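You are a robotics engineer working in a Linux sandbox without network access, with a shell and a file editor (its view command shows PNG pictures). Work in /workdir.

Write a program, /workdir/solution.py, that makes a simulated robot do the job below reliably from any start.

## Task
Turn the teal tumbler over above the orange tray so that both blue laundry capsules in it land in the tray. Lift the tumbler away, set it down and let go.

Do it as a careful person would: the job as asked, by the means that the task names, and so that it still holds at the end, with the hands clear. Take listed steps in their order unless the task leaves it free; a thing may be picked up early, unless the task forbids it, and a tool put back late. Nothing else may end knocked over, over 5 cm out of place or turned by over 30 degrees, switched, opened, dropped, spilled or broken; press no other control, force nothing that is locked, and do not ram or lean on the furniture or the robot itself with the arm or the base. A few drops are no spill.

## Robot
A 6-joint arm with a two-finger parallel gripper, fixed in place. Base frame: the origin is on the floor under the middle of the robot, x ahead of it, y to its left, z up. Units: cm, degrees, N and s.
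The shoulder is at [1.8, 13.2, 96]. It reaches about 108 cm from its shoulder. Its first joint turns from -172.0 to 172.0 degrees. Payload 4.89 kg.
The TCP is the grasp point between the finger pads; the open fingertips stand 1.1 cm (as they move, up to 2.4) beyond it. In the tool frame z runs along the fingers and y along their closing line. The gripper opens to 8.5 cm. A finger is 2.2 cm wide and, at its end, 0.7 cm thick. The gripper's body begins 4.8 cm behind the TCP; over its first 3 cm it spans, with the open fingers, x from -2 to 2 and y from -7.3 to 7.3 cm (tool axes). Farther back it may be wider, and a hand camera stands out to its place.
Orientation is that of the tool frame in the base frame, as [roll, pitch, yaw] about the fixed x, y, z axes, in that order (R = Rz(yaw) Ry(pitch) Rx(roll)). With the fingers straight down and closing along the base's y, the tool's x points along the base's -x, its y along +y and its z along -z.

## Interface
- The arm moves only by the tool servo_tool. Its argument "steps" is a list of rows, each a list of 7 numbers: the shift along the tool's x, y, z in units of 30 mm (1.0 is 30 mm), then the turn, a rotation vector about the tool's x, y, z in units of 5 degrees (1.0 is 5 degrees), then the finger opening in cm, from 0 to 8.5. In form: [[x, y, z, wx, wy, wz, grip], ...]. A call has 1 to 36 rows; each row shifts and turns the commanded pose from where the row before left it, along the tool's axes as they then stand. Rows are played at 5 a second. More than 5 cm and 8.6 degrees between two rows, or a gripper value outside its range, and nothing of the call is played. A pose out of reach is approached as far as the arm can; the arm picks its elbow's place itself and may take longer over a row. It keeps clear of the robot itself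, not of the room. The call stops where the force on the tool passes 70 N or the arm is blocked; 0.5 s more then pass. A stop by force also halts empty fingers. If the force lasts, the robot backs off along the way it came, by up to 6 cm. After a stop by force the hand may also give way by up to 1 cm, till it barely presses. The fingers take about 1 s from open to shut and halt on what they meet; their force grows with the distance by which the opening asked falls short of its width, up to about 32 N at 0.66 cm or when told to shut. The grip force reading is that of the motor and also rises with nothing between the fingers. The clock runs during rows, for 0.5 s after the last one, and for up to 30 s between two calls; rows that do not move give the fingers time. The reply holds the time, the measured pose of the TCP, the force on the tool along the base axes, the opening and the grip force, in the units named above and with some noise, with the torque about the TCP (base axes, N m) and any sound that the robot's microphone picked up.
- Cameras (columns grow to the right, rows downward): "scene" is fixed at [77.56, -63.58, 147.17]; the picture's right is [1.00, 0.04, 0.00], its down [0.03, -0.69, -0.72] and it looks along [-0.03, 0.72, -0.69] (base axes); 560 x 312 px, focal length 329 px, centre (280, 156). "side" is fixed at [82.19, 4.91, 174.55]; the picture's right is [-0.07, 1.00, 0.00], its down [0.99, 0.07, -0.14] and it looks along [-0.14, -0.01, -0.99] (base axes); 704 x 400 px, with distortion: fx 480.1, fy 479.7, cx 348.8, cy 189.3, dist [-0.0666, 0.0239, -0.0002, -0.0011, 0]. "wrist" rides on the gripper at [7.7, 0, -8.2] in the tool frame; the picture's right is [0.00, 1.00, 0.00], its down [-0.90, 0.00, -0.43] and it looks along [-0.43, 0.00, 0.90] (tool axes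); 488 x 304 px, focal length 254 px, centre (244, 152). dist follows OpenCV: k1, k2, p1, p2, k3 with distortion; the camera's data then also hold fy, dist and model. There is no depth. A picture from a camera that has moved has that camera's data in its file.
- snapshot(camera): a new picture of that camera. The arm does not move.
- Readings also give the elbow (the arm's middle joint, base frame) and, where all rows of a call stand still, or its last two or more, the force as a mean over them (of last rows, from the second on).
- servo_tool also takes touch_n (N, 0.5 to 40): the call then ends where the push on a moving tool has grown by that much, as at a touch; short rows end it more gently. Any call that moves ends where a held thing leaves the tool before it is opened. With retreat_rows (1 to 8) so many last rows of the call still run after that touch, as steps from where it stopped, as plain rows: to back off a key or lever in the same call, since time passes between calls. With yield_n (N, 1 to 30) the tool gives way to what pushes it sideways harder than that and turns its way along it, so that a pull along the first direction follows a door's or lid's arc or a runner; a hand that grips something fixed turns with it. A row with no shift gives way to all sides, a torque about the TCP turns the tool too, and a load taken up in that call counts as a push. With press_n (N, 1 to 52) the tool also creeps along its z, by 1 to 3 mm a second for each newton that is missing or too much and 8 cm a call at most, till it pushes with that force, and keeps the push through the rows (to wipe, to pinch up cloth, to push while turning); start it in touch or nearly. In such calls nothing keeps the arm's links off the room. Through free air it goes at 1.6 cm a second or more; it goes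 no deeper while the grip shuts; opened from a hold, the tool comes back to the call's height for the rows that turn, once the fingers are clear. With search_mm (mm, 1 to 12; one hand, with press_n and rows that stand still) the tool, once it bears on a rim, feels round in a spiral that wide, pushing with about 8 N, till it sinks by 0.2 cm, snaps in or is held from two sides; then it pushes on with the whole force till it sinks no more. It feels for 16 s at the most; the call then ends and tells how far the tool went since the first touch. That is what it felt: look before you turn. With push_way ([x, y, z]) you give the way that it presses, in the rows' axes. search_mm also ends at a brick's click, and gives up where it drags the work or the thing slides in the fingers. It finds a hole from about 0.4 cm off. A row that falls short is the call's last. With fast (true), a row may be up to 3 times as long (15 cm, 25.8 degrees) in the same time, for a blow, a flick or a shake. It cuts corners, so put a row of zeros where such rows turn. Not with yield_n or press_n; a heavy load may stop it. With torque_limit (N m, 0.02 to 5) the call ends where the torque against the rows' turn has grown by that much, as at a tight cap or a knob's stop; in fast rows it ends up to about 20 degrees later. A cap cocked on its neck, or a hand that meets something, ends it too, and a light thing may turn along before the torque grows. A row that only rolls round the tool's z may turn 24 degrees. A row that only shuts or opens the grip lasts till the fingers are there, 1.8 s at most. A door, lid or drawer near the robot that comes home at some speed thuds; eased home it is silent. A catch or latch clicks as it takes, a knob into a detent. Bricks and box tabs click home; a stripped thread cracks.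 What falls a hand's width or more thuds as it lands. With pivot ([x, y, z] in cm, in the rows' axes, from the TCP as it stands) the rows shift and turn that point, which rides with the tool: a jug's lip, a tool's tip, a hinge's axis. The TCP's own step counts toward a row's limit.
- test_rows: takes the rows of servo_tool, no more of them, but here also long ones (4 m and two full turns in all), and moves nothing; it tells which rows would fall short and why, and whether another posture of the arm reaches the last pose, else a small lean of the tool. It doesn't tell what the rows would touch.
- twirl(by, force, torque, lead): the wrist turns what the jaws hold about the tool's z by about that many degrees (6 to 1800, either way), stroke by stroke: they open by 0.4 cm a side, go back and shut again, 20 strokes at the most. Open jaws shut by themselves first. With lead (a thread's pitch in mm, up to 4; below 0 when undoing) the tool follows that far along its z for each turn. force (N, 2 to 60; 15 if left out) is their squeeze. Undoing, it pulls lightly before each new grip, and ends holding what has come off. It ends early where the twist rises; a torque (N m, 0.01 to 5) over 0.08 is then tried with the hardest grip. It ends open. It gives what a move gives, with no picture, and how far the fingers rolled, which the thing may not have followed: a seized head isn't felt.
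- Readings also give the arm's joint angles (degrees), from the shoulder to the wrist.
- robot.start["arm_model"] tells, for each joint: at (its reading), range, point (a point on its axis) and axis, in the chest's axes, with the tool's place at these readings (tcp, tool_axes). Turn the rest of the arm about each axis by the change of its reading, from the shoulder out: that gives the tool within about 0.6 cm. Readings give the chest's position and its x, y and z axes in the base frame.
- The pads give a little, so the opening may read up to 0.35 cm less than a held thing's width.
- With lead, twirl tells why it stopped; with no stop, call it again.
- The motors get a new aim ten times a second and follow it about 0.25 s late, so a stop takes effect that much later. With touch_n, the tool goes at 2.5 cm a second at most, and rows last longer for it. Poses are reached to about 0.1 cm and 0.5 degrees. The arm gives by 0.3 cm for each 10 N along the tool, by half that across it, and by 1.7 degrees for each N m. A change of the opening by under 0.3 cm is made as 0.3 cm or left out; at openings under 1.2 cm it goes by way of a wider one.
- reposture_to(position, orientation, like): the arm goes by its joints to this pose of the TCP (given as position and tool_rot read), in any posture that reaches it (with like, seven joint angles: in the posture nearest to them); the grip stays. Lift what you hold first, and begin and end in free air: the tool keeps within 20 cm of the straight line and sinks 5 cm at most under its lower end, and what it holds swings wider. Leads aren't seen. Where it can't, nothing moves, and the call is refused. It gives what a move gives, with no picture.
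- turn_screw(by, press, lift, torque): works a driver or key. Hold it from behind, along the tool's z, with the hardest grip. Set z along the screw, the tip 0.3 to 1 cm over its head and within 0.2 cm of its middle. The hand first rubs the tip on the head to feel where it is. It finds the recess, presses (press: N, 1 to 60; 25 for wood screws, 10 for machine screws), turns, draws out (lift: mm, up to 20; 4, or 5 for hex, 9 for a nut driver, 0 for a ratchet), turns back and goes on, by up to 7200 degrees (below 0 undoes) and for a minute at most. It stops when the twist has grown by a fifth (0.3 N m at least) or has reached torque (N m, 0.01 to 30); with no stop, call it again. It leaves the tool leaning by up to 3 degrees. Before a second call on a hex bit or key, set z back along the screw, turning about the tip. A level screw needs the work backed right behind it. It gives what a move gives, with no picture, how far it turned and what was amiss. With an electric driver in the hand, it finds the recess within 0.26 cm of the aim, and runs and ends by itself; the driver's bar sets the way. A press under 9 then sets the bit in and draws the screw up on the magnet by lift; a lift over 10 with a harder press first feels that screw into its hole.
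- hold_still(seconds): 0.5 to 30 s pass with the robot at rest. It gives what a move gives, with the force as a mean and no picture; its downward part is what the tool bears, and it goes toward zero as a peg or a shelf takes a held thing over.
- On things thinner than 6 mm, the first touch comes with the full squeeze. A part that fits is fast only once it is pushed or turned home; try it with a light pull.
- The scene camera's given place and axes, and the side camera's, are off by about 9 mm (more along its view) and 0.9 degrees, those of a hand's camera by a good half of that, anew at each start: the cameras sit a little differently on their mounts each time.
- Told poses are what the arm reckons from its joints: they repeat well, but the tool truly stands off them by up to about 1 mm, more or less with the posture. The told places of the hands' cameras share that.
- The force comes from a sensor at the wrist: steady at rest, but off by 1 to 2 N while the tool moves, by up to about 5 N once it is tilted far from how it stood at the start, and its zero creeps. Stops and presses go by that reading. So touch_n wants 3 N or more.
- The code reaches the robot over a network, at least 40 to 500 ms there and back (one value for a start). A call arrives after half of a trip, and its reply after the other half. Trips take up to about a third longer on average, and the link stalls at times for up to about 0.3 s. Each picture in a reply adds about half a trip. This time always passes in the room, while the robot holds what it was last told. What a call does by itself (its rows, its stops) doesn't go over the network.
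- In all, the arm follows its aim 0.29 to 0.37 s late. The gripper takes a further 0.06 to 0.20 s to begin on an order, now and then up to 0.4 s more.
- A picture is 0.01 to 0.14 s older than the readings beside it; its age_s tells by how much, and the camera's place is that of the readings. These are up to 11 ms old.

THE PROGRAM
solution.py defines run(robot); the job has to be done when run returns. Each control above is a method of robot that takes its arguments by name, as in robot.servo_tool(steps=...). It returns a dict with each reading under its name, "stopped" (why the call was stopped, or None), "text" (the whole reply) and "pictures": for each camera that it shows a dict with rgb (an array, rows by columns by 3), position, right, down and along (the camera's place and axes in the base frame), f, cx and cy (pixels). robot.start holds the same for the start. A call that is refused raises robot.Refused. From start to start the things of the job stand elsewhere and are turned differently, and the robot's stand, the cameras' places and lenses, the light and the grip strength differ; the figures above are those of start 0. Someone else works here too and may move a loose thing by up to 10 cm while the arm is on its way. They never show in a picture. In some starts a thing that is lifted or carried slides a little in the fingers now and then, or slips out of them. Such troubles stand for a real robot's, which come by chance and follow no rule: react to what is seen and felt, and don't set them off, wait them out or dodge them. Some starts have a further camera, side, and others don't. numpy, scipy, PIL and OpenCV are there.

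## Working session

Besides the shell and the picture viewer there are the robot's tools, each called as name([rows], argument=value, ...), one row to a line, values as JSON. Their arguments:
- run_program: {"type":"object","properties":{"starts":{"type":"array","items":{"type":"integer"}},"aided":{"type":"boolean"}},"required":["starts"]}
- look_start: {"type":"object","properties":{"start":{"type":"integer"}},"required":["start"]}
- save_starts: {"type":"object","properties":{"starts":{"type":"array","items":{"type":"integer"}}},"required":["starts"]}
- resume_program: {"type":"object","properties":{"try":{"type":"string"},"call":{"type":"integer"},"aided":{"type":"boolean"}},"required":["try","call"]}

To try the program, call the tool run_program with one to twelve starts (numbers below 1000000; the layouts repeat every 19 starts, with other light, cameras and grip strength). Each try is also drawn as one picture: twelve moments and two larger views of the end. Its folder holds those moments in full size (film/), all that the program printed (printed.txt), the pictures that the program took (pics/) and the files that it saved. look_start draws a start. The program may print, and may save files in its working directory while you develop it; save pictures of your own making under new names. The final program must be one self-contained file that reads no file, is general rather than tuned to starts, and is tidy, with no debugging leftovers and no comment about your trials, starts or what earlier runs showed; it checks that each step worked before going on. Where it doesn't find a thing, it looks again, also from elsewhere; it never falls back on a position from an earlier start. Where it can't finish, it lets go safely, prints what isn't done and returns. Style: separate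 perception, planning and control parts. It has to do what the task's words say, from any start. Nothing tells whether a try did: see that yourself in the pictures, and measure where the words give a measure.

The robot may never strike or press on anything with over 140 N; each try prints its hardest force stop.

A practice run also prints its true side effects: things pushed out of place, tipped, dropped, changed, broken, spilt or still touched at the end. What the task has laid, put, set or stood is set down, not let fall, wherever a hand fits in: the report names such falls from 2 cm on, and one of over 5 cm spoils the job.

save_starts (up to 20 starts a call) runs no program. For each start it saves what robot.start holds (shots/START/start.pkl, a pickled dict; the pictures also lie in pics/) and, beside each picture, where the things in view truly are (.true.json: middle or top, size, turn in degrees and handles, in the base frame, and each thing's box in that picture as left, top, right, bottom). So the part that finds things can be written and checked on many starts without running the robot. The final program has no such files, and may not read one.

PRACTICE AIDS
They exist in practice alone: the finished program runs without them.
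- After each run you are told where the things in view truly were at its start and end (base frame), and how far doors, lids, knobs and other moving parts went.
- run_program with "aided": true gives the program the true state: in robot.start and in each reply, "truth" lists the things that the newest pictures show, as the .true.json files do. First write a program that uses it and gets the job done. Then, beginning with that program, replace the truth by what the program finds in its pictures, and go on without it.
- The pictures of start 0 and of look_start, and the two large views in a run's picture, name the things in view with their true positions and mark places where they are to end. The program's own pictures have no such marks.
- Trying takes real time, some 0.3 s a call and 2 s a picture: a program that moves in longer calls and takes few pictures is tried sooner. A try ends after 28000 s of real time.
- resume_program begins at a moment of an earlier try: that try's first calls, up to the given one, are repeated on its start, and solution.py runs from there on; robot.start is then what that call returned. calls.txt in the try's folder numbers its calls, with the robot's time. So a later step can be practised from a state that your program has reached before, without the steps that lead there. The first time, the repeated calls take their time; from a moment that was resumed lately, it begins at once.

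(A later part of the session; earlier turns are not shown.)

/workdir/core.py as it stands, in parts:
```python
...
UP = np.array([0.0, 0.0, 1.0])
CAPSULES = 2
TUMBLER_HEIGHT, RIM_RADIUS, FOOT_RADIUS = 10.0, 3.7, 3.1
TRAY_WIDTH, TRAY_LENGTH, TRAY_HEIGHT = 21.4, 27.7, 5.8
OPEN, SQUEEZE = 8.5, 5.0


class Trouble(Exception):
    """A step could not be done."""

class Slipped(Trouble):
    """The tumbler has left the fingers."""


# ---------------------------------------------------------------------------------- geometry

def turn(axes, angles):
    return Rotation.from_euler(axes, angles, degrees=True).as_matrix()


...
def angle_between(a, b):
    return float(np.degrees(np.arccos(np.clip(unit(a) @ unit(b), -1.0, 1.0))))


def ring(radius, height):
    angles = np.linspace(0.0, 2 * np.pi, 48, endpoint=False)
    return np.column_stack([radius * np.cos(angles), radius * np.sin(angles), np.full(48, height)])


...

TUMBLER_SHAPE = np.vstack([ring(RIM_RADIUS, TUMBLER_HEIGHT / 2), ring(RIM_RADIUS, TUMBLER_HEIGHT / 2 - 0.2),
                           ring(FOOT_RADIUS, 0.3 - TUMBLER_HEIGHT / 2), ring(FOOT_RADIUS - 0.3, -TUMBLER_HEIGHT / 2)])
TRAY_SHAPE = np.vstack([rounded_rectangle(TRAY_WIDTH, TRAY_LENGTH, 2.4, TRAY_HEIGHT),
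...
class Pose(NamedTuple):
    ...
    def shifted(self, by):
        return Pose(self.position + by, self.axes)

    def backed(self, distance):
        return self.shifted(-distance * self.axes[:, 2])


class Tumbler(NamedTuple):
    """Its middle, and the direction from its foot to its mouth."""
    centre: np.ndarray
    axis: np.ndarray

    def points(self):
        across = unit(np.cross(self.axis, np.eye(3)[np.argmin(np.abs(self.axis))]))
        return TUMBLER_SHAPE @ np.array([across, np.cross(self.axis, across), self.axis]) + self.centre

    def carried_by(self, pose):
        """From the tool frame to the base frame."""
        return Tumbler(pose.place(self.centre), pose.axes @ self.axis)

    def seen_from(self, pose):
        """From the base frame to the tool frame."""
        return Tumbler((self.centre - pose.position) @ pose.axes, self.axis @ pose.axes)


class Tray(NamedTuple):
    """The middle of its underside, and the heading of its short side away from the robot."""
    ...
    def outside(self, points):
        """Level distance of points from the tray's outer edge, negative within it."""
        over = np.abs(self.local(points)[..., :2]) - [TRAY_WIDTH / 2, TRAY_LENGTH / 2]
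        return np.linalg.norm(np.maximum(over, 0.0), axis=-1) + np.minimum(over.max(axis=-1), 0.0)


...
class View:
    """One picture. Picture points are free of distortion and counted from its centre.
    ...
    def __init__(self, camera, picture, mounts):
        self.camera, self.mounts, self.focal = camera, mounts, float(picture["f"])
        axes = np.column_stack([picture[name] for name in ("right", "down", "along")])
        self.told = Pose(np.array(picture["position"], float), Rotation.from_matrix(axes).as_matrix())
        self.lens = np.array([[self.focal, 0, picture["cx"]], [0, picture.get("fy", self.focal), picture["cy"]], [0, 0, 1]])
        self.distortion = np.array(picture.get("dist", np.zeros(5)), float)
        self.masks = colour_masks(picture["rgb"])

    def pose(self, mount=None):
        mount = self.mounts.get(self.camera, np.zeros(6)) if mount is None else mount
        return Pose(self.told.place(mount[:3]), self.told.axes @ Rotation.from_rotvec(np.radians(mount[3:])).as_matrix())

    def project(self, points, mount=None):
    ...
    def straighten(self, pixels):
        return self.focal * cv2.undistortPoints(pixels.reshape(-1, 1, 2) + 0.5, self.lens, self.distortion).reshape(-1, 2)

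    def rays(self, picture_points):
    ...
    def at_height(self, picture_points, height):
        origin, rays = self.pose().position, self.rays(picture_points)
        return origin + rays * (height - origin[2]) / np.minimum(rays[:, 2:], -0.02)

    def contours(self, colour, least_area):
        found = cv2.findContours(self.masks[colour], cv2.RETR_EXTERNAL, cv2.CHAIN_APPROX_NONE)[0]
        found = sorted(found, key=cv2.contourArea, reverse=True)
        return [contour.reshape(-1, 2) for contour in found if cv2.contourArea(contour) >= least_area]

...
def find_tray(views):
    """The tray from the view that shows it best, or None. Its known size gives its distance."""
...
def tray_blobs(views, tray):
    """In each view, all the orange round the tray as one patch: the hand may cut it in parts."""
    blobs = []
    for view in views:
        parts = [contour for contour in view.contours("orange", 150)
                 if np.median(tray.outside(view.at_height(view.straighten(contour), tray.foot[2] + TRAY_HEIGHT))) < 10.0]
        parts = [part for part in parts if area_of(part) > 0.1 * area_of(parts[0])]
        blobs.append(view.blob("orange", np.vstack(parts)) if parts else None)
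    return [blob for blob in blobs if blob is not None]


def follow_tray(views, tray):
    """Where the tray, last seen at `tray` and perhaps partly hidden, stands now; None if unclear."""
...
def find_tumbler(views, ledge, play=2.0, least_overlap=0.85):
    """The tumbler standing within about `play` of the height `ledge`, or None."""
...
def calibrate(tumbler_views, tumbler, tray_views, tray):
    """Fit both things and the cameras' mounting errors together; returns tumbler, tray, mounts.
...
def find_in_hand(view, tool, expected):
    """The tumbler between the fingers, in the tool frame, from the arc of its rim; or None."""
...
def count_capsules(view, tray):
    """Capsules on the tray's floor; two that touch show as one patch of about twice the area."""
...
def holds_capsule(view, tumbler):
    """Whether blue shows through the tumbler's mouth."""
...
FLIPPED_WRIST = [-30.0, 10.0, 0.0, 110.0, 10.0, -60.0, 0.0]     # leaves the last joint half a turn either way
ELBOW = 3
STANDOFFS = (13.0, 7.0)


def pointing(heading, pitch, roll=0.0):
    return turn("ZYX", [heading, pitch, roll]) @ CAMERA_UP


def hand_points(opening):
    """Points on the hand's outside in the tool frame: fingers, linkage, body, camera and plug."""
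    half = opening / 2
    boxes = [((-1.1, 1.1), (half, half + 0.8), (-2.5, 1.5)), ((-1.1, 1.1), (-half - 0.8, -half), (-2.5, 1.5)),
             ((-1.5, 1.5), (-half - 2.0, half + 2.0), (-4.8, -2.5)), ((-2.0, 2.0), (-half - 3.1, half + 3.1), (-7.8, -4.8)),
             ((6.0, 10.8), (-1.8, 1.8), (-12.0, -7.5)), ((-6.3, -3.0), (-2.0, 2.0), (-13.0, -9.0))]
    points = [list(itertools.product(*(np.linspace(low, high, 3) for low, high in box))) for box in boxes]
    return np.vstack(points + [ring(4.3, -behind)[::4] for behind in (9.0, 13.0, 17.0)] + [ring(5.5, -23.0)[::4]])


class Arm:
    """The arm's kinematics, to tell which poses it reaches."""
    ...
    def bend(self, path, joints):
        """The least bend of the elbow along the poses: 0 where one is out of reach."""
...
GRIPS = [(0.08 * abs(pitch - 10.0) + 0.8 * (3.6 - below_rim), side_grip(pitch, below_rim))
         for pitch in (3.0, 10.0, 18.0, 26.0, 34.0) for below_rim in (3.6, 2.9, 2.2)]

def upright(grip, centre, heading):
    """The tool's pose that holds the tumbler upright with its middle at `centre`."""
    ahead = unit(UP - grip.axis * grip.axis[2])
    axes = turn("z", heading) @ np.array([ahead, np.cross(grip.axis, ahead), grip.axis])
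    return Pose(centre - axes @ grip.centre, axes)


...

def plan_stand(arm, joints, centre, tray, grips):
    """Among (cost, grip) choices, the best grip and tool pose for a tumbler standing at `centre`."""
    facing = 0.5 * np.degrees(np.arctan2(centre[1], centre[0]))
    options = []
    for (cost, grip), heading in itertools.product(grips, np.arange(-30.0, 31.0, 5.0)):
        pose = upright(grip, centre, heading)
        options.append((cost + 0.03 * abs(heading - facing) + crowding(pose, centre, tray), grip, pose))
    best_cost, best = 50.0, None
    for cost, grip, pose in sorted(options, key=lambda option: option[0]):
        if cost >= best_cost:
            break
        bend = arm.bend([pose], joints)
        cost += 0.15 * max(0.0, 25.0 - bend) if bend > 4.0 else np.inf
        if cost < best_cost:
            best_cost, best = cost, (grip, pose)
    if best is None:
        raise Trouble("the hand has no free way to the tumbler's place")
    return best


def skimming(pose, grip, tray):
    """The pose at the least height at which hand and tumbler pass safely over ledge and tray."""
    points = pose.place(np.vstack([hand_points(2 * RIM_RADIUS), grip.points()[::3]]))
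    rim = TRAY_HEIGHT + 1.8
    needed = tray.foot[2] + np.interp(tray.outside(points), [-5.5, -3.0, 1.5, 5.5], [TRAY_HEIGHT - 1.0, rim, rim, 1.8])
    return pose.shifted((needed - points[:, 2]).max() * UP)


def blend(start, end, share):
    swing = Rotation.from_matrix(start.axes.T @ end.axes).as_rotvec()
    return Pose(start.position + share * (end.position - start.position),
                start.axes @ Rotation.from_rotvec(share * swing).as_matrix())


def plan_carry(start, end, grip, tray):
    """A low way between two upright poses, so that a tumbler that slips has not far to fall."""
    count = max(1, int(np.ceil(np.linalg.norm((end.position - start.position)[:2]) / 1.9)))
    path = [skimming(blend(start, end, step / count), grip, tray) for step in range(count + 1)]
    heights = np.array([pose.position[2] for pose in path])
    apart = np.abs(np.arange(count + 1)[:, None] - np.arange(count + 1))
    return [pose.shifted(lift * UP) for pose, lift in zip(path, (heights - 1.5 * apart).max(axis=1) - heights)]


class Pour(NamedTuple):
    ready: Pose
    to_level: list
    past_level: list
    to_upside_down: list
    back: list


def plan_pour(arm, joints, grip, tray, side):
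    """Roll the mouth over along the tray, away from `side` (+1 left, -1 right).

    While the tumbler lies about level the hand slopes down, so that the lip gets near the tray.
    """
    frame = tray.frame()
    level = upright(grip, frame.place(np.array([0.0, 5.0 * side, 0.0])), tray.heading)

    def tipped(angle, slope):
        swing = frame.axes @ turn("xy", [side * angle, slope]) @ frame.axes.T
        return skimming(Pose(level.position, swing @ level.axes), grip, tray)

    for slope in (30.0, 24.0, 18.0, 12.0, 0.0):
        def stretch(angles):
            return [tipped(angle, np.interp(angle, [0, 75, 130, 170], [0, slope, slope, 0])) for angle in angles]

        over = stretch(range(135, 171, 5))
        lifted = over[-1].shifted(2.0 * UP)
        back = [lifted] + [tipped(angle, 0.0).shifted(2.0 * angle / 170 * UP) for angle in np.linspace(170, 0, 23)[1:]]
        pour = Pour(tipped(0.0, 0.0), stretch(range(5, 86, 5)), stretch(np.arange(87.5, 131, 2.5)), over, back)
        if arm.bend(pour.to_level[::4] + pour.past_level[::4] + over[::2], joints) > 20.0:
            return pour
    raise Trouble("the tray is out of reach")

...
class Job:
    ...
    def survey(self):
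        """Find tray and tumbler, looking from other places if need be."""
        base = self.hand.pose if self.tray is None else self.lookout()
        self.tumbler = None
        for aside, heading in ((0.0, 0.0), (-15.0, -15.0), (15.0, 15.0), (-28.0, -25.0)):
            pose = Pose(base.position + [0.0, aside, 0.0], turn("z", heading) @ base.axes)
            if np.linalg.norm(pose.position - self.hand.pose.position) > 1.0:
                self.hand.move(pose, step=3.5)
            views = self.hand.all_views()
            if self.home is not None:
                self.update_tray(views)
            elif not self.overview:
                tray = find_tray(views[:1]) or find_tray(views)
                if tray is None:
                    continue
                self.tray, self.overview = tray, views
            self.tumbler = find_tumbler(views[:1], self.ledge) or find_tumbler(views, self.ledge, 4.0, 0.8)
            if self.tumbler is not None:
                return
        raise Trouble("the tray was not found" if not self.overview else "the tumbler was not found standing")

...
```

```bash
cd /workdir && cp core.py core_v1.py && python3 - <<'EOF'
s=open('core.py').read()
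head=s[:s.index('def plan_carry(')]
head=head.replace('''TUMBLER_SHAPE = np.vstack([ring(RIM_RADIUS, TUMBLER_HEIGHT / 2), ring(RIM_RADIUS, TUMBLER_HEIGHT / 2 - 0.2),
                           ring(FOOT_RADIUS, 0.3 - TUMBLER_HEIGHT / 2), ring(FOOT_RADIUS - 0.3, -TUMBLER_HEIGHT / 2)])''',
'''TUMBLER_SHAPE = np.vstack([ring(RIM_RADIUS, TUMBLER_HEIGHT), ring(RIM_RADIUS, TUMBLER_HEIGHT - 0.2),
                           ring(FOOT_RADIUS, 0.3), ring(FOOT_RADIUS - 0.3, 0.0)]) - TUMBLER_HEIGHT / 2 * UP''')
tail='''def plan_carry(start, end, grip, tray):
    """A low way between two poses, so that a tumbler that slips has not far to fall."""
    distance = np.linalg.norm((end.position - start.position)[:2])
    count = max(1, int(np.ceil(max(distance / 1.9, np.linalg.norm(twist_between(start, end)) / 7.0))))
    path = [skimming(blend(start, end, step / count), grip, tray) for step in range(count + 1)]
    heights = np.array([pose.position[2] for pose in path])
    apart = np.abs(np.arange(count + 1)[:, None] - np.arange(count + 1))
    return [pose.shifted(lift * UP) for pose, lift in zip(path, (heights - 1.5 * apart).max(axis=1) - heights)]


class Pour(NamedTuple):
    """The upright pose over the tray, the stages of turning over, and the way back."""
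    ready: Pose
    stages: list
    back: list


POUR_STAGES = (np.arange(5.0, 86.0, 5.0), np.arange(87.5, 131.0, 2.5), np.arange(135.0, 171.0, 5.0))


def plan_pour(arm, joints, grip, tray, side):
    """Roll the mouth over along the tray, away from `side` (+1 left, -1 right).

    While the tumbler lies about level the hand slopes down, so that the lip gets near the tray,
    and it turns slowest where the capsules slide out.
    """
    frame, full = tray.frame(), POUR_STAGES[-1][-1]
    level = upright(grip, frame.place(np.array([0.0, 5.0 * side, 0.0])), tray.heading)

    def tipped(angle, most_slope=0.0):
        slope = np.interp(angle, [0.0, 75.0, 130.0, full], [0.0, most_slope, most_slope, 0.0])
        swing = frame.axes @ turn("xy", [side * angle, slope]) @ frame.axes.T
        return skimming(Pose(level.position, swing @ level.axes), grip, tray)

    back = [tipped(angle).shifted(2.0 * angle / full * UP) for angle in np.linspace(full, 0.0, 23)]
    for most_slope in (30.0, 24.0, 18.0, 12.0, 0.0):
        stages = [[tipped(angle, most_slope) for angle in angles] for angles in POUR_STAGES]
        if arm.bend([pose for stage in stages for pose in stage[::3]], joints) > 20.0:
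            return Pour(tipped(0.0), stages, back)
    raise Trouble("the tray is out of reach")


def free_place(home, tray):
    """The tumbler's own place or, if the hand has no room there beside the tray, one farther along."""
    along = tray.frame().axes[:, 1] * np.copysign(1.0, tray.local(home)[1])
    while tray.outside(home) < HAND_ROOM:
        home = home + 0.5 * along
    return home


def looking_at(target, back, above, pitch, heading=0.0, roll=0.0):
    return Pose(target + turn("z", heading) @ [-back, 0.0, above], pointing(heading, pitch, roll))


def plan_lookout(tray, tumbler):
    """A pose from which the hand's camera sees both things."""
    target = tray.foot.copy()
    if tumbler is not None:
        target[1] = (2.0 * target[1] + tumbler.centre[1]) / 3.0
    return looking_at(target, 27.0, 37.0, 28.0)


# ----------------------------------------------------------------------------------- control

class Hand:
    """Moves the tool, checks each move and takes the pictures."""

    def __init__(self, robot):
        self.robot, self.reading = robot, robot.start
        self.opening, self.holding = OPEN, False
        self.mounts = {}
        self.fixed_cameras = [camera for camera in robot.start["pictures"] if camera != "wrist"]

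    @property
    def pose(self):
        return Pose(np.array(self.reading["position"], float), turn("xyz", self.reading["tool_rot"]))

    @property
    def joints(self):
        return np.array(self.reading["joint angles"], float)

    @property
    def flipped(self):
        return self.joints[-2] < 0.0

    def view(self, camera="wrist"):
        return View(camera, self.robot.snapshot(camera=camera)["pictures"][camera], self.mounts)

    def all_views(self):
        return [self.view(camera) for camera in ["wrist"] + self.fixed_cameras]

    def _rows(self, path, step, swing):
        rows, at = [], self.pose
        for goal in path:
            shift, twist = goal.position - at.position, twist_between(at, goal)
            count = max(1, int(np.ceil(max(np.linalg.norm(shift) / step, np.linalg.norm(twist) / swing))))
            for index in range(count):
                local = shift @ blend(at, goal, index / count).axes
                rows.append([*(local / count / 3.0).tolist(), *(twist / count / 5.0).tolist(), self.opening])
            at = goal
        return rows

    def _play(self, rows, **options):
        try:
            self.reading = self.robot.servo_tool(steps=rows, **options)
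        except self.robot.Refused as refusal:
            raise Trouble(f"a move was refused ({refusal})") from refusal
        if self.holding and self.reading["finger_gap"] < SQUEEZE + 0.6:
            self.holding = False
            raise Trouble("the tumbler slipped out of the fingers")
        return self.reading["stopped"]

    def move(self, *path, step=2.5, swing=8.0):
        """Go through the poses, by at most `step` cm and `swing` degrees a row."""
        rows = self._rows(path, step, swing)
        for first in range(0, len(rows), MOST_ROWS):
            stopped = self._play(rows[first:first + MOST_ROWS])
            if stopped:
                raise Trouble(f"a move ended early ({stopped})")
        if np.linalg.norm(self.pose.position - path[-1].position) > 1.5:
            raise Trouble("the arm did not get to where it was sent")

    def feel(self, goal, step, force):
        """Go toward the pose until something is touched; tells whether it was."""
        return bool(self._play(self._rows([goal], step, 4.0)[:MOST_ROWS], touch_n=force))

    def _set_opening(self, opening):
        self.opening, self.holding = opening, False
        self._play([[0.0] * 6 + [opening]] * 3)

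    def open(self):
        if self.opening != OPEN:
            self._set_opening(OPEN)

    def squeeze(self):
        """Tells whether the fingers have met something as wide as the tumbler."""
        self._set_opening(SQUEEZE)
        self.holding = 2 * FOOT_RADIUS - 0.3 < self.reading["finger_gap"] < 2 * RIM_RADIUS + 0.3
        return self.holding

    def withdraw(self, distance=9.0):
        """Open the fingers and go back along them, then up."""
        self.open()
        clear = self.pose.backed(distance)
        self.move(clear, clear.shifted(distance * UP), step=1.5)

    def flip_wrist(self, pose):
        """Change to the posture with the camera on top; tells whether the arm got there."""
        angles = Rotation.from_matrix(pose.axes).as_euler("xyz", degrees=True)
        try:
            self.reading = self.robot.reposture_to(position=pose.position.tolist(), orientation=angles.tolist(),
                                                   like=FLIPPED_WRIST)
        except self.robot.Refused:
            return False
        return np.linalg.norm(self.pose.position - pose.position) < 2.0 and abs(self.joints[-1]) < 90.0


# --------------------------------------------------------------------------------------- job

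class Job:
    """The steps of the job, and what is known of the things."""

    def __init__(self, robot):
        self.hand, self.arm = Hand(robot), Arm(robot.start)
        self.start_views = [View(*shot, self.hand.mounts) for shot in robot.start["pictures"].items()]
        self.overview = []                      # the last views that showed the whole tray
        self.tray = self.tumbler = None         # where they were last seen
        self.grip = None                        # the held tumbler in the tool frame
        self.home = None                        # where the tumbler was first taken from
        self.poured = self.set_down = False
        self.in_tray = 0

    @property
    def ledge(self):
        return self.tray.foot[2]

    def run(self):
        self.get_ready()
        for _ in range(ATTEMPTS):
            try:
                self.attempt()
                return
            except Trouble as trouble:
                print(f"Setback: {trouble}.")
                self.let_go()

    def attempt(self):
        """Do what is left of the job, beginning with a look round."""
        self.survey()
        for _ in range(3):
            if not (self.poured and self.set_down):
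                self.pick_up()
                if not self.poured and suits_pouring(self.grip):
                    self.pour()
                self.put_back()
            self.check()
            if self.poured:
                return
        raise Trouble("the tumbler could not be emptied")

    def undone(self):
        """What is left of the job, in words."""
        steps = {"the tumbler was not emptied above the tray": self.poured,
                 f"{self.in_tray} of {CAPSULES} capsules were seen in the tray": self.in_tray >= CAPSULES,
                 "the tumbler was not stood back on the ledge": self.set_down}
        return [words for words, done in steps.items() if not done]

    def get_ready(self):
        """Bring the hand, camera on top, into the free air in front of the things."""
        self.tray = find_tray(self.start_views)
        if self.tray is None:
            lookout = Pose(self.arm.pivots[0] + [52.0, -5.0, 8.0], pointing(0.0, 28.0))
        else:
            self.tumbler = find_tumbler(self.start_views, self.ledge, play=4.0, least_overlap=0.7)
            lookout = plan_lookout(self.tray, self.tumbler)
        for back, above in ((12.0, 6.0), (16.0, 14.0), (4.0, 14.0)):
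            if not self.hand.flipped:
                self.hand.move(Pose(lookout.position + [-back, 0.0, above], self.hand.pose.axes), step=4.0)
            if self.hand.flip_wrist(lookout):
                return
        raise Trouble("the arm could not turn its wrist over")

    def survey(self):
        """Find tray and tumbler, looking from other places if need be."""
        base = self.hand.pose if self.tray is None else plan_lookout(self.tray, self.tumbler)
        self.overview = []
        for aside, heading in ((0.0, 0.0), (-15.0, -15.0), (15.0, 15.0), (-28.0, -25.0)):
            pose = Pose(base.position + [0.0, aside, 0.0], turn("z", heading) @ base.axes)
            if np.linalg.norm(pose.position - self.hand.pose.position) > 1.0:
                self.hand.move(pose, step=3.5)
            views = self.hand.all_views()
            if not self.overview and not self.spot_tray(views):
                continue
            found = find_tumbler(views[:1], self.ledge) or find_tumbler(views, self.ledge, 4.0, 0.8)
            if found is not None:
                self.tumbler = found
                return
        self.set_down = False
        raise Trouble("the tumbler was not found standing" if self.overview else "the tray was not found")

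    def spot_tray(self, views):
        """Find the tray anew, on the ledge if its height has been measured; tells whether it was found."""
        tray = find_tray(views[:1]) or find_tray(views)
        if tray is not None and self.hand.mounts:
            tray = follow_tray(views, Tray(np.append(tray.foot[:2], self.ledge), tray.heading))
        if tray is not None:
            self.tray, self.overview = tray, views
        return tray is not None

    def tray_has_moved(self, views):
        """Update the tray's place from views that show some of it."""
        tray = follow_tray(views, self.tray) or follow_tray(self.hand.all_views(), self.tray)
        if tray is None:
            raise Trouble("the tray is not to be seen")
        moved = np.linalg.norm(tray.foot - self.tray.foot) > 0.8 or abs(tray.heading - self.tray.heading) > 4.0
        if moved:
            self.tray = tray
        return moved

    def spot_tumbler(self, view):
        """Update the tumbler's place from a near view; gives its distance from where it was expected."""
        found = find_tumbler([view], self.ledge, play=1.0)
        if found is None:
            raise Trouble("the tumbler is not where it was seen")
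        distance, self.tumbler = np.linalg.norm(found.centre - self.tumbler.centre), found
        return distance

    def plan_grasp(self):
        return plan_stand(self.arm, self.hand.joints, self.tumbler.centre, self.tray, GRIPS)

    def measure(self):
        """Find the exact places and the cameras' errors from near by; tells whether that worked."""
        ahead = self.plan_grasp().pose.axes[:, 2]
        heading, centre = np.degrees(np.arctan2(ahead[1], ahead[0])), self.tumbler.centre
        poses = [looking_at(centre, 14.0, 14.0, 22.0, heading, roll) for roll in (-40.0, 40.0)]
        views = []
        for pose in poses + [looking_at(centre, 11.0, 7.0, 12.0, heading)]:
            self.hand.move(pose, step=3.0)
            views.append(self.hand.view())
            if self.spot_tumbler(views[-1]) > 3.0:
                return False
        result = calibrate(views, self.tumbler, self.overview, self.tray)
        if result is None:
            return False
        self.tumbler, self.tray, mounts = result
        self.hand.mounts.update(mounts)
        return True

    def reach_round(self):
        """Bring the open fingers round the tumbler, looking on the way; tells whether they are."""
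        for standoff in STANDOFFS:
            grip, pose = self.plan_grasp()
            self.hand.move(pose.backed(standoff), step=2.0)
            views = self.hand.all_views() if standoff == STANDOFFS[0] else [self.hand.view()]
            if self.spot_tumbler(views[0]) > 1.0 or (len(views) > 1 and self.tray_has_moved(views)):
                self.hand.withdraw(4.0)
                return False
        pose = Pose(self.tumbler.centre - pose.axes @ grip.centre, pose.axes)
        self.hand.move(pose.backed(STANDOFFS[-1] - 1.0), step=1.0)
        touched = self.hand.feel(pose, step=1.0, force=6.0)
        self.grip = find_in_hand(self.hand.view(), self.hand.pose, grip)
        if self.grip is not None and not touched and np.linalg.norm(self.grip.centre - grip.centre) < 1.3:
            return True
        self.hand.withdraw()
        return False

    def pick_up(self):
        for _ in range(4):
            if (self.hand.mounts or self.measure()) and self.reach_round():
                if self.hand.squeeze():
                    self.home = self.tumbler.centre if self.home is None else self.home
                    self.set_down = False
                    return
                self.hand.withdraw()
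        raise Trouble("the tumbler could not be gripped")

    def look_in_hand(self):
        """Measure anew how the tumbler sits in the fingers, for it may slide."""
        self.grip = find_in_hand(self.hand.view(), self.hand.pose, self.grip) or self.grip
        self.tumbler = self.grip.carried_by(self.hand.pose)

    def carry_to(self, goal):
        self.hand.move(*plan_carry(self.hand.pose, goal, self.grip, self.tray))
        self.look_in_hand()

    def pour(self):
        def plan():
            side = np.copysign(1.0, self.tray.local(self.home)[1])
            return plan_pour(self.arm, self.hand.joints, self.grip, self.tray, side)

        self.carry_to(self.hand.pose)
        for _ in range(4):
            self.carry_to(plan().ready)
            if not self.tray_has_moved(self.hand.all_views()):
                break
        else:
            raise Trouble("the tray does not stay in its place")
        ready, stages, back = plan()
        self.hand.move(ready, *stages[0])
        for stage in stages[1:]:
            self.hand.move(*stage)
        if angle_between(self.grip.carried_by(self.hand.pose).axis, -UP) > 30.0:
            raise Trouble("the wrist did not turn the tumbler over")
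        self.poured = True
        self.hand.move(*back)
        self.look_in_hand()
        self.tray_has_moved(self.hand.all_views())

    def put_back(self):
        """Lower the tumbler onto its place until the ledge is felt, let go and withdraw."""
        place = free_place(self.home, self.tray)

        def standing():
            return plan_stand(self.arm, self.hand.joints, place, self.tray, [(0.0, self.grip)]).pose

        self.carry_to(standing())
        for _ in range(4):
            goal = standing()
            above = np.clip(self.hand.pose.position[2] - goal.position[2], 0.3, 1.2)
            self.hand.move(goal.shifted(above * UP), step=1.0, swing=4.0)
            touched = self.hand.feel(goal.shifted(-1.0 * UP), step=0.2, force=4.0)
            self.look_in_hand()
            if touched and abs(self.tumbler.centre[2] - place[2]) < 0.7 and angle_between(self.tumbler.axis, UP) < 8.0:
                self.set_down = True
                self.hand.withdraw()
                return
        raise Trouble("the ledge was not felt under the tumbler")

    def check(self):
        """See that the tumbler stands and is empty, and count the capsules in the tray."""
        self.hand.move(looking_at(self.tumbler.centre, 7.0, 18.0, 25.0, facing(self.tumbler.centre)))
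        view = self.hand.view()
        self.spot_tumbler(view)
        filled = holds_capsule(view, self.tumbler)
        for back, above, pitch in ((14.0, 28.0, 30.0), (6.0, 24.0, 38.0)) if self.poured else ():
            self.hand.move(looking_at(self.tray.foot, back, above, pitch), step=3.5)
            self.in_tray = count_capsules(self.hand.view(), self.tray)
            if self.in_tray >= CAPSULES:
                return
        self.poured = self.poured and not filled

    def let_go(self):
        """Free the hand after a setback. A tumbler that it holds is first righted and set down."""
        if self.hand.holding:
            try:
                self.look_in_hand()
                if angle_between(self.tumbler.axis, UP) > 20.0:
                    self.carry_to(upright(self.grip, self.tumbler.centre, self.tray.heading))
                self.put_back()
                return
            except Trouble as trouble:
                print(f"Setback: {trouble}.")
        if self.hand.holding:
            self.hand.feel(self.hand.pose.shifted(-10.0 * UP), step=0.3, force=4.0)
        elif self.hand.opening != OPEN:
            self.hand.move(self.hand.pose.shifted(8.0 * UP), step=1.5)
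        if self.hand.opening != OPEN or self.near_things():
            self.hand.withdraw()

    def near_things(self):
        return self.tray is not None and self.hand.pose.position[2] < self.ledge + 2 * TUMBLER_HEIGHT


def run(robot):
    job = Job(robot)
    try:
        job.run()
    except (Trouble, robot.Refused) as trouble:
        print(f"Stopped: {trouble}.")
    undone = job.undone()
    if undone:
        print(f"Not done: {'; '.join(undone)}.")
    else:
        print("Done: both capsules lie in the tray and the tumbler stands on the ledge.")
'''
s=head+tail
s=s.replace('''class Slipped(Trouble):
    """The tumbler has left the fingers."""


''','')
s=s.replace('''OPEN, SQUEEZE = 8.5, 5.0
''','''OPEN, SQUEEZE = 8.5, 5.0        # finger openings
MOST_ROWS = 36
ATTEMPTS = 5
''')
s=s.replace('''def blend(start, end, share):
    swing = Rotation.from_matrix(start.axes.T @ end.axes).as_rotvec()
    return Pose(start.position + share * (end.position - start.position),
                start.axes @ Rotation.from_rotvec(share * swing).as_matrix())


''','')
s=s.replace('''class Tumbler(NamedTuple):''','''def twist_between(start, end):
    """The rotation vector from one pose to the other, in the first one's axes."""
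    return Rotation.from_matrix(start.axes.T @ end.axes).as_rotvec(degrees=True)


def blend(start, end, share):
    swing = Rotation.from_rotvec(share * twist_between(start, end), degrees=True).as_matrix()
    return Pose(start.position + share * (end.position - start.position), start.axes @ swing)


class Tumbler(NamedTuple):''')
s=s.replace('''STANDOFFS = (13.0, 7.0)
''','''STANDOFFS = (13.0, 7.0)         # distances from the grasp at which the hand stops to look
HAND_ROOM = 8.5                 # room that the open hand needs to either side
''')
s=s.replace('''def upright(grip, centre, heading):''','''def suits_pouring(grip):
    """Whether the tumbler stands so square to the fingers that a roll of the wrist turns it over."""
    return angle_between(grip.axis, np.eye(3)[0]) < 22.0


def facing(point):
    """A heading between straight ahead and toward the point."""
    return 0.5 * np.degrees(np.arctan2(point[1], point[0]))


def upright(grip, centre, heading):''')
s=s.replace('''def plan_stand(arm, joints, centre, tray, grips):''','''class Grasp(NamedTuple):
    grip: Tumbler
    pose: Pose


def plan_stand(arm, joints, centre, tray, grips):''')
s=s.replace('''    facing = 0.5 * np.degrees(np.arctan2(centre[1], centre[0]))
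    options = []''','''    options = []''').replace("abs(heading - facing) +","abs(heading - facing(centre)) +").replace("best_cost, best = cost, (grip, pose)","best_cost, best = cost, Grasp(grip, pose)")
open('core.py','w').write(s)
EOF
python3 -c "import core" && awk 'length>120{print FILENAME": "FNR": "length}' core.py; wc -l core.py; python3 -m pyflakes core.py 2>&1 | head
```

```text
core.py: 201: 124
core.py: 207: 121
core.py: 215: 122
core.py: 284: 121
core.py: 408: 124
944 core.py
python3.13: No module named pyflakes
```

```bash
cd /workdir && python3 - <<'EOF'
s=open('core.py').read()
def rep(a,b):
    global s
    assert s.count(a)==1,(a,s.count(a))
    s=s.replace(a,b)
rep('''        self.lens = np.array([[self.focal, 0, picture["cx"]], [0, picture.get("fy", self.focal), picture["cy"]], [0, 0, 1]])
''','''        self.lens = np.array([[self.focal, 0.0, picture["cx"]],
                              [0.0, picture.get("fy", self.focal), picture["cy"]],
                              [0.0, 0.0, 1.0]])
''')
rep('''        return Pose(self.told.place(mount[:3]), self.told.axes @ Rotation.from_rotvec(np.radians(mount[3:])).as_matrix())
''','''        swing = Rotation.from_rotvec(mount[3:], degrees=True).as_matrix()
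        return Pose(self.told.place(mount[:3]), self.told.axes @ swing)
''')
rep('''        return self.focal * cv2.undistortPoints(pixels.reshape(-1, 1, 2) + 0.5, self.lens, self.distortion).reshape(-1, 2)
''','''        ideal = cv2.undistortPoints(pixels.reshape(-1, 1, 2) + 0.5, self.lens, self.distortion)
        return self.focal * ideal.reshape(-1, 2)
''')
rep('''    blobs = []
    for view in views:
        parts = [contour for contour in view.contours("orange", 150)
                 if np.median(tray.outside(view.at_height(view.straighten(contour), tray.foot[2] + TRAY_HEIGHT))) < 10.0]
''','''    blobs, rim = [], tray.foot[2] + TRAY_HEIGHT
    for view in views:
        parts = [contour for contour in view.contours("orange", 150)
                 if np.median(tray.outside(view.at_height(view.straighten(contour), rim))) < 10.0]
''')
rep('''    boxes = [((-1.1, 1.1), (half, half + 0.8), (-2.5, 1.5)), ((-1.1, 1.1), (-half - 0.8, -half), (-2.5, 1.5)),
             ((-1.5, 1.5), (-half - 2.0, half + 2.0), (-4.8, -2.5)), ((-2.0, 2.0), (-half - 3.1, half + 3.1), (-7.8, -4.8)),
             ((6.0, 10.8), (-1.8, 1.8), (-12.0, -7.5)), ((-6.3, -3.0), (-2.0, 2.0), (-13.0, -9.0))]
''','''    boxes = [((-1.1, 1.1), (half, half + 0.8), (-2.5, 1.5)),
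             ((-1.1, 1.1), (-half - 0.8, -half), (-2.5, 1.5)),
             ((-1.5, 1.5), (-half - 2.0, half + 2.0), (-4.8, -2.5)),
             ((-2.0, 2.0), (-half - 3.1, half + 3.1), (-7.8, -4.8)),
             ((6.0, 10.8), (-1.8, 1.8), (-12.0, -7.5)),
             ((-6.3, -3.0), (-2.0, 2.0), (-13.0, -9.0))]
''')
rep('''        self.set_down = False
        raise Trouble("the tumbler was not found standing" if self.overview else "the tray was not found")
''','''        if not self.overview:
            raise Trouble("the tray was not found")
        self.set_down = False
        raise Trouble("the tumbler was not found standing")
''')
open('core.py','w').write(s)
EOF
python3 -c "import core" && awk 'length>120{print FILENAME": "FNR": "length}' core.py; cat core.py devtail.py > solution.py
```

```text
(no output)
```

run_program(starts=[31,32,33,34,35,36,37,38,39,40,41,42])

```text
start 31: the program ran to its end; ended at 69 s after 47 calls; force stops 0; side effects: none; picture: runs/006_start31/film.png
truly, at the start (base frame, cm): teal tumbler middle [94.5, -42.0, 70.1], turned -178.0 degrees; orange tray middle [93.9, 0.3, 68.0], turned -91.0 degrees; laundry capsule middle [94.5, -42.0, 68.5], turned -178.0 degrees
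truly, at the end (base frame, cm): teal tumbler middle [94.4, -41.9, 70.1], turned -178.0 degrees; orange tray middle [93.9, 0.3, 68.0], turned -91.0 degrees; laundry capsule middle [88.7, 7.8, 66.5], turned 59.0 degrees; laundry capsule middle [93.1, -2.3, 66.5], turned 118.0 degrees; flush knob middle [101.5, -22.8, 104.4], slid to -0.0 (shut 0.0, open 0.8)
truly, parts that move: flush knob slides from 0 (shut) to 8 (open) mm: -0 at the start, -0 to -0 on the way, -0 at the end; washer inlet knob turns from 0 (shut) to 90 (open) degrees: 0 at the start, 0 to 0 on the way, 0 at the end; toilet lid turns from 0 (shut) to 98 (open) degrees: -0 at the start, -0 to -0 on the way, -0 at the end; toilet seat turns from 0 (shut) to 96 (open) degrees: -0 at the start, -0 to -0 on the way, -0 at the end; angle valve knob turns from 0 (shut) to 90 (open) degrees: 0 at the start, 0 to 0 on the way, 0 at the end
Done: both capsules lie in the tray and the tumbler stands on the ledge.

start 32: the program ran to its end; ended at 69 s after 47 calls; force stops 0; side effects: none; picture: runs/006_start32/film.png
truly, at the start (base frame, cm): teal tumbler middle [82.9, -12.6, 70.1], turned -43.0 degrees; orange tray middle [84.2, 22.9, 68.0], turned 89.0 degrees; laundry capsule middle [82.9, -12.6, 68.5], turned -43.0 degrees
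truly, at the end (base frame, cm): teal tumbler middle [82.9, -12.6, 70.1], turned -31.0 degrees; orange tray middle [84.2, 22.9, 68.0], turned 89.0 degrees; laundry capsule middle [84.0, 14.7, 66.5], turned -157.0 degrees; laundry capsule middle [83.0, 27.8, 66.5], turned -12.0 degrees; flush knob middle [91.5, -7.8, 104.4], slid to -0.0 (shut 0.0, open 0.8); tap lever middle [85.0, 60.0, 110.1], turned to 0.0 degrees (shut 0.0, open 90.0)
truly, parts that move: flush knob slides from 0 (shut) to 8 (open) mm: -0 at the start, -0 to -0 on the way, -0 at the end; toilet lid turns from 0 (shut) to 98 (open) degrees: -0 at the start, -0 to -0 on the way, -0 at the end; toilet seat turns from 0 (shut) to 96 (open) degrees: -0 at the start, -0 to -0 on the way, -0 at the end; angle valve knob turns from 0 (shut) to 90 (open) degrees: 0 at the start, 0 to 0 on the way, 0 at the end; hand spray lever turns from 0 (shut) to 8 (open) degrees: -0 at the start, -0 to -0 on the way, -0 at the end; tap lever turns from 0 (shut) to 90 (open) degrees: 0 at the start, 0 to 0 on the way, 0 at the end
Done: both capsules lie in the tray and the tumbler stands on the ledge.

start 33: the program ran to its end; ended at 71 s after 47 calls; force stops 0; side effects: none; picture: runs/006_start33/film.png
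truly, at the start (base frame, cm): teal tumbler middle [95.8, -31.1, 70.1], turned -89.0 degrees; orange tray middle [93.9, -4.8, 68.0], turned -91.0 degrees; laundry capsule middle [95.8, -31.1, 68.5], turned -89.0 degrees
truly, at the end (base frame, cm): teal tumbler middle [95.7, -31.1, 70.1], turned -88.0 degrees; orange tray middle [93.8, -4.8, 68.0], turned -91.0 degrees; laundry capsule middle [93.6, -1.7, 66.5], turned -171.0 degrees; laundry capsule middle [90.3, -6.7, 66.5], turned 42.0 degrees; flush knob middle [101.5, -27.8, 104.4], slid to -0.0 (shut 0.0, open 0.8)
truly, parts that move: flush knob slides from 0 (shut) to 8 (open) mm: -0 at the start, -0 to -0 on the way, -0 at the end; toilet lid turns from 0 (shut) to 98 (open) degrees: -0 at the start, -0 to -0 on the way, -0 at the end; toilet seat turns from 0 (shut) to 96 (open) degrees: -0 at the start, -0 to -0 on the way, -0 at the end; angle valve knob turns from 0 (shut) to 90 (open) degrees: 0 at the start, 0 to 0 on the way, 0 at the end
Done: both capsules lie in the tray and the tumbler stands on the ledge.

start 34: the program ran to its end; ended at 63 s after 47 calls; force stops 0; side effects: none; picture: runs/006_start34/film.png
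truly, at the start (base frame, cm): teal tumbler middle [99.1, -24.4, 70.1], turned 8.0 degrees; orange tray middle [98.6, 5.5, 68.0], turned 87.0 degrees; laundry capsule middle [99.1, -24.4, 68.5], turned 8.0 degrees
truly, at the end (base frame, cm): teal tumbler middle [99.0, -24.4, 70.1], turned 7.0 degrees; orange tray middle [98.7, 5.5, 68.0], turned 87.0 degrees; laundry capsule middle [99.1, 3.6, 66.5], turned -90.0 degrees; laundry capsule middle [102.8, 9.4, 66.5], turned 26.0 degrees; flush knob middle [106.5, -12.8, 104.4], slid to -0.0 (shut 0.0, open 0.8)
truly, parts that move: flush knob slides from 0 (shut) to 8 (open) mm: -0 at the start, -0 to -0 on the way, -0 at the end; toilet lid turns from 0 (shut) to 98 (open) degrees: -0 at the start, -0 to -0 on the way, -0 at the end; toilet seat turns from 0 (shut) to 96 (open) degrees: -0 at the start, -0 to -0 on the way, -0 at the end; angle valve knob turns from 0 (shut) to 90 (open) degrees: 0 at the start, 0 to 0 on the way, 0 at the end
Done: both capsules lie in the tray and the tumbler stands on the ledge.

start 35: the program ran to its end; ended at 69 s after 47 calls; force stops 0; side effects: none; picture: runs/006_start35/film.png
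truly, at the start (base frame, cm): teal tumbler middle [92.1, -53.2, 70.1], turned -69.0 degrees; orange tray middle [88.9, -4.7, 68.0], turned -91.0 degrees; laundry capsule middle [92.1, -53.2, 68.5], turned -69.0 degrees
truly, at the end (base frame, cm): teal tumbler middle [92.0, -53.2, 70.1], turned -76.0 degrees; orange tray middle [88.9, -4.7, 68.0], turned -91.0 degrees; laundry capsule middle [89.1, 3.1, 66.5], turned 48.0 degrees; laundry capsule middle [83.9, -3.2, 66.5], turned 1.0 degrees; flush knob middle [96.5, -27.8, 104.4], slid to -0.0 (shut 0.0, open 0.8)
truly, parts that move: flush knob slides from 0 (shut) to 8 (open) mm: -0 at the start, -0 to -0 on the way, -0 at the end; washer inlet knob turns from 0 (shut) to 90 (open) degrees: 0 at the start, 0 to 0 on the way, 0 at the end; toilet lid turns from 0 (shut) to 98 (open) degrees: -0 at the start, -0 to -0 on the way, -0 at the end; toilet seat turns from 0 (shut) to 96 (open) degrees: -0 at the start, -0 to -0 on the way, -0 at the end; angle valve knob turns from 0 (shut) to 90 (open) degrees: 0 at the start, 0 to 0 on the way, 0 at the end
Done: both capsules lie in the tray and the tumbler stands on the ledge.

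start 36: the program ran to its end; ended at 109 s after 67 calls; force stops 0; side effects: none; picture: runs/006_start36/film.png
truly, at the start (base frame, cm): teal tumbler middle [97.7, -38.0, 70.1], turned 170.0 degrees; orange tray middle [93.9, 10.3, 68.0], turned -91.0 degrees; laundry capsule middle [97.7, -38.0, 68.5], turned 170.0 degrees
truly, at the end (base frame, cm): teal tumbler middle [97.6, -38.0, 70.1], turned 170.0 degrees; orange tray middle [93.9, 10.2, 68.0], turned -91.0 degrees; laundry capsule middle [89.0, 4.8, 66.5], turned 101.0 degrees; laundry capsule middle [96.0, 15.6, 66.5], turned 80.0 degrees; flush knob middle [101.5, -12.8, 104.4], slid to -0.0 (shut 0.0, open 0.8)
truly, parts that move: flush knob slides from 0 (shut) to 8 (open) mm: -0 at the start, -0 to -0 on the way, -0 at the end; toilet lid turns from 0 (shut) to 98 (open) degrees: -0 at the start, -0 to -0 on the way, -0 at the end; toilet seat turns from 0 (shut) to 96 (open) degrees: -0 at the start, -0 to -0 on the way, -0 at the end; hand spray lever turns from 0 (shut) to 8 (open) degrees: -0 at the start, -0 to -0 on the way, -0 at the end; angle valve knob turns from 0 (shut) to 90 (open) degrees: 0 at the start, 0 to 0 on the way, 0 at the end
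Setback: the hand has no free way to the tumbler's place.
Setback: the hand has no free way to the tumbler's place.
Done: both capsules lie in the tray and the tumbler stands on the ledge.

start 37: the program ran to its end; ended at 61 s after 47 calls; force stops 0; side effects: none; picture: runs/006_start37/film.png
truly, at the start (base frame, cm): teal tumbler middle [90.5, -12.6, 70.1], turned 84.0 degrees; orange tray middle [83.9, 10.3, 68.0], turned -91.0 degrees; laundry capsule middle [90.5, -12.6, 68.5], turned 84.0 degrees; flush knob middle [91.5, -12.8, 104.4], slid to -0.0 (shut 0.0, open 0.8)
truly, at the end (base frame, cm): teal tumbler middle [90.4, -12.6, 70.1], turned 79.0 degrees; orange tray middle [84.0, 10.3, 68.0], turned -91.0 degrees; laundry capsule middle [88.9, 18.8, 66.5], turned -107.0 degrees; laundry capsule middle [83.9, 17.8, 66.5], turned 42.0 degrees; flush knob middle [91.5, -12.8, 104.4], slid to -0.0 (shut 0.0, open 0.8)
truly, parts that move: flush knob slides from 0 (shut) to 8 (open) mm: -0 at the start, -0 to -0 on the way, -0 at the end; angle valve knob turns from 0 (shut) to 90 (open) degrees: 0 at the start, 0 to 0 on the way, 0 at the end; toilet seat turns from 0 (shut) to 96 (open) degrees: -0 at the start, -0 to -0 on the way, -0 at the end; toilet lid turns from 0 (shut) to 98 (open) degrees: -0 at the start, -0 to -0 on the way, -0 at the end
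Done: both capsules lie in the tray and the tumbler stands on the ledge.

start 38: the program ran to its end; ended at 68 s after 47 calls; force stops 0; side effects: none; picture: runs/006_start38/film.png
truly, at the start (base frame, cm): teal tumbler middle [89.3, -23.1, 70.1], turned -11.0 degrees; orange tray middle [88.9, 0.3, 68.0], turned -91.0 degrees; laundry capsule middle [89.3, -23.1, 68.5], turned -11.0 degrees
truly, at the end (base frame, cm): teal tumbler middle [89.2, -23.1, 70.1], turned -11.0 degrees; orange tray middle [88.9, 0.3, 68.0], turned -91.0 degrees; laundry capsule middle [83.6, 2.4, 66.5], turned 173.0 degrees; laundry capsule middle [85.9, 6.1, 66.5], turned 23.0 degrees; flush knob middle [96.5, -22.8, 104.4], slid to -0.0 (shut 0.0, open 0.8)
truly, parts that move: flush knob slides from 0 (shut) to 8 (open) mm: -0 at the start, -0 to -0 on the way, -0 at the end; toilet lid turns from 0 (shut) to 98 (open) degrees: -0 at the start, -0 to -0 on the way, -0 at the end; toilet seat turns from 0 (shut) to 96 (open) degrees: -0 at the start, -0 to -0 on the way, -0 at the end; angle valve knob turns from 0 (shut) to 90 (open) degrees: 0 at the start, 0 to 0 on the way, 0 at the end
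Done: both capsules lie in the tray and the tumbler stands on the ledge.

start 39: the program ran to its end; ended at 65 s after 47 calls; force stops 0; side effects: none; picture: runs/006_start39/film.png
truly, at the start (base frame, cm): teal tumbler middle [92.9, -31.2, 70.1], turned -72.0 degrees; orange tray middle [88.9, 5.3, 68.0], turned -91.0 degrees; laundry capsule middle [92.9, -31.2, 68.5], turned -72.0 degrees; flush knob middle [96.5, -17.8, 104.4], slid to -0.0 (shut 0.0, open 0.8)
truly, at the end (base frame, cm): teal tumbler middle [92.7, -31.3, 70.1], turned -61.0 degrees; orange tray middle [88.9, 5.3, 68.0], turned -91.0 degrees; laundry capsule middle [83.5, 7.8, 66.5], turned 25.0 degrees; laundry capsule middle [93.7, 9.6, 66.5], turned -143.0 degrees; flush knob middle [96.5, -17.8, 104.4], slid to -0.0 (shut 0.0, open 0.8)
truly, parts that move: flush knob slides from 0 (shut) to 8 (open) mm: -0 at the start, -0 to -0 on the way, -0 at the end; toilet lid turns from 0 (shut) to 98 (open) degrees: -0 at the start, -0 to -0 on the way, -0 at the end; toilet seat turns from 0 (shut) to 96 (open) degrees: -0 at the start, -0 to -0 on the way, -0 at the end; angle valve knob turns from 0 (shut) to 90 (open) degrees: 0 at the start, 0 to 0 on the way, 0 at the end
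Done: both capsules lie in the tray and the tumbler stands on the ledge.

start 40: the program ran to its end; ended at 72 s after 47 calls; force stops 0; side effects: none; picture: runs/006_start40/film.png
truly, at the start (base frame, cm): teal tumbler middle [92.9, -30.1, 70.1], turned 121.0 degrees; orange tray middle [93.9, -4.8, 68.0], turned -91.0 degrees; laundry capsule middle [92.9, -30.1, 68.5], turned 121.0 degrees
truly, at the end (base frame, cm): teal tumbler middle [92.8, -30.2, 70.1], turned 119.0 degrees; orange tray middle [93.9, -4.7, 68.0], turned -91.0 degrees; laundry capsule middle [94.6, -8.3, 66.5], turned -105.0 degrees; laundry capsule middle [86.9, 4.5, 67.6], turned 170.0 degrees; flush knob middle [101.5, -27.8, 104.4], slid to -0.0 (shut 0.0, open 0.8)
truly, parts that move: flush knob slides from 0 (shut) to 8 (open) mm: -0 at the start, -0 to -0 on the way, -0 at the end; toilet lid turns from 0 (shut) to 98 (open) degrees: -0 at the start, -0 to -0 on the way, -0 at the end; toilet seat turns from 0 (shut) to 96 (open) degrees: -0 at the start, -0 to -0 on the way, -0 at the end; angle valve knob turns from 0 (shut) to 90 (open) degrees: 0 at the start, 0 to 0 on the way, 0 at the end
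Done: both capsules lie in the tray and the tumbler stands on the ledge.

start 41: the program ran to its end; ended at 63 s after 47 calls; force stops 0; side effects: none; picture: runs/006_start41/film.png
truly, at the start (base frame, cm): teal tumbler middle [91.5, -25.0, 70.1], turned -90.0 degrees; orange tray middle [89.0, 5.2, 68.0], turned -91.0 degrees; laundry capsule middle [91.5, -25.0, 68.5], turned -90.0 degrees
truly, at the end (base frame, cm): teal tumbler middle [91.3, -25.0, 70.1], turned -87.0 degrees; orange tray middle [89.0, 5.3, 68.0], turned -91.0 degrees; laundry capsule middle [93.3, 12.9, 66.5], turned -1.0 degrees; laundry capsule middle [94.0, 5.7, 66.5], turned 73.0 degrees; flush knob middle [96.5, -17.8, 104.4], slid to -0.0 (shut 0.0, open 0.8)
truly, parts that move: flush knob slides from 0 (shut) to 8 (open) mm: -0 at the start, -0 to -0 on the way, -0 at the end; toilet lid turns from 0 (shut) to 98 (open) degrees: -0 at the start, -0 to -0 on the way, -0 at the end; toilet seat turns from 0 (shut) to 96 (open) degrees: -0 at the start, -0 to -0 on the way, -0 at the end; angle valve knob turns from 0 (shut) to 90 (open) degrees: 0 at the start, 0 to 0 on the way, 0 at the end
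Done: both capsules lie in the tray and the tumbler stands on the ledge.

start 42: the program ran to its end; ended at 71 s after 47 calls; force stops 0; side effects: none; picture: runs/006_start42/film.png
truly, at the start (base frame, cm): teal tumbler middle [84.2, -24.5, 70.1], turned 128.0 degrees; orange tray middle [84.0, 10.2, 68.0], turned -91.0 degrees; laundry capsule middle [84.2, -24.5, 68.5], turned 128.0 degrees
truly, at the end (base frame, cm): teal tumbler middle [84.1, -24.5, 70.1], turned 128.0 degrees; orange tray middle [84.0, 10.3, 68.0], turned -91.0 degrees; laundry capsule middle [82.7, 15.5, 66.5], turned 122.0 degrees; laundry capsule middle [79.6, 19.4, 66.5], turned 179.0 degrees; flush knob middle [91.5, -12.8, 104.4], slid to -0.0 (shut 0.0, open 0.8)
truly, parts that move: flush knob slides from 0 (shut) to 8 (open) mm: -0 at the start, -0 to -0 on the way, -0 at the end; toilet lid turns from 0 (shut) to 98 (open) degrees: -0 at the start, -0 to -0 on the way, -0 at the end; toilet seat turns from 0 (shut) to 96 (open) degrees: -0 at the start, -0 to -0 on the way, -0 at the end; angle valve knob turns from 0 (shut) to 90 (open) degrees: 0 at the start, 0 to 0 on the way, 0 at the end
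Done: both capsules lie in the tray and the tumbler stands on the ledge.
```

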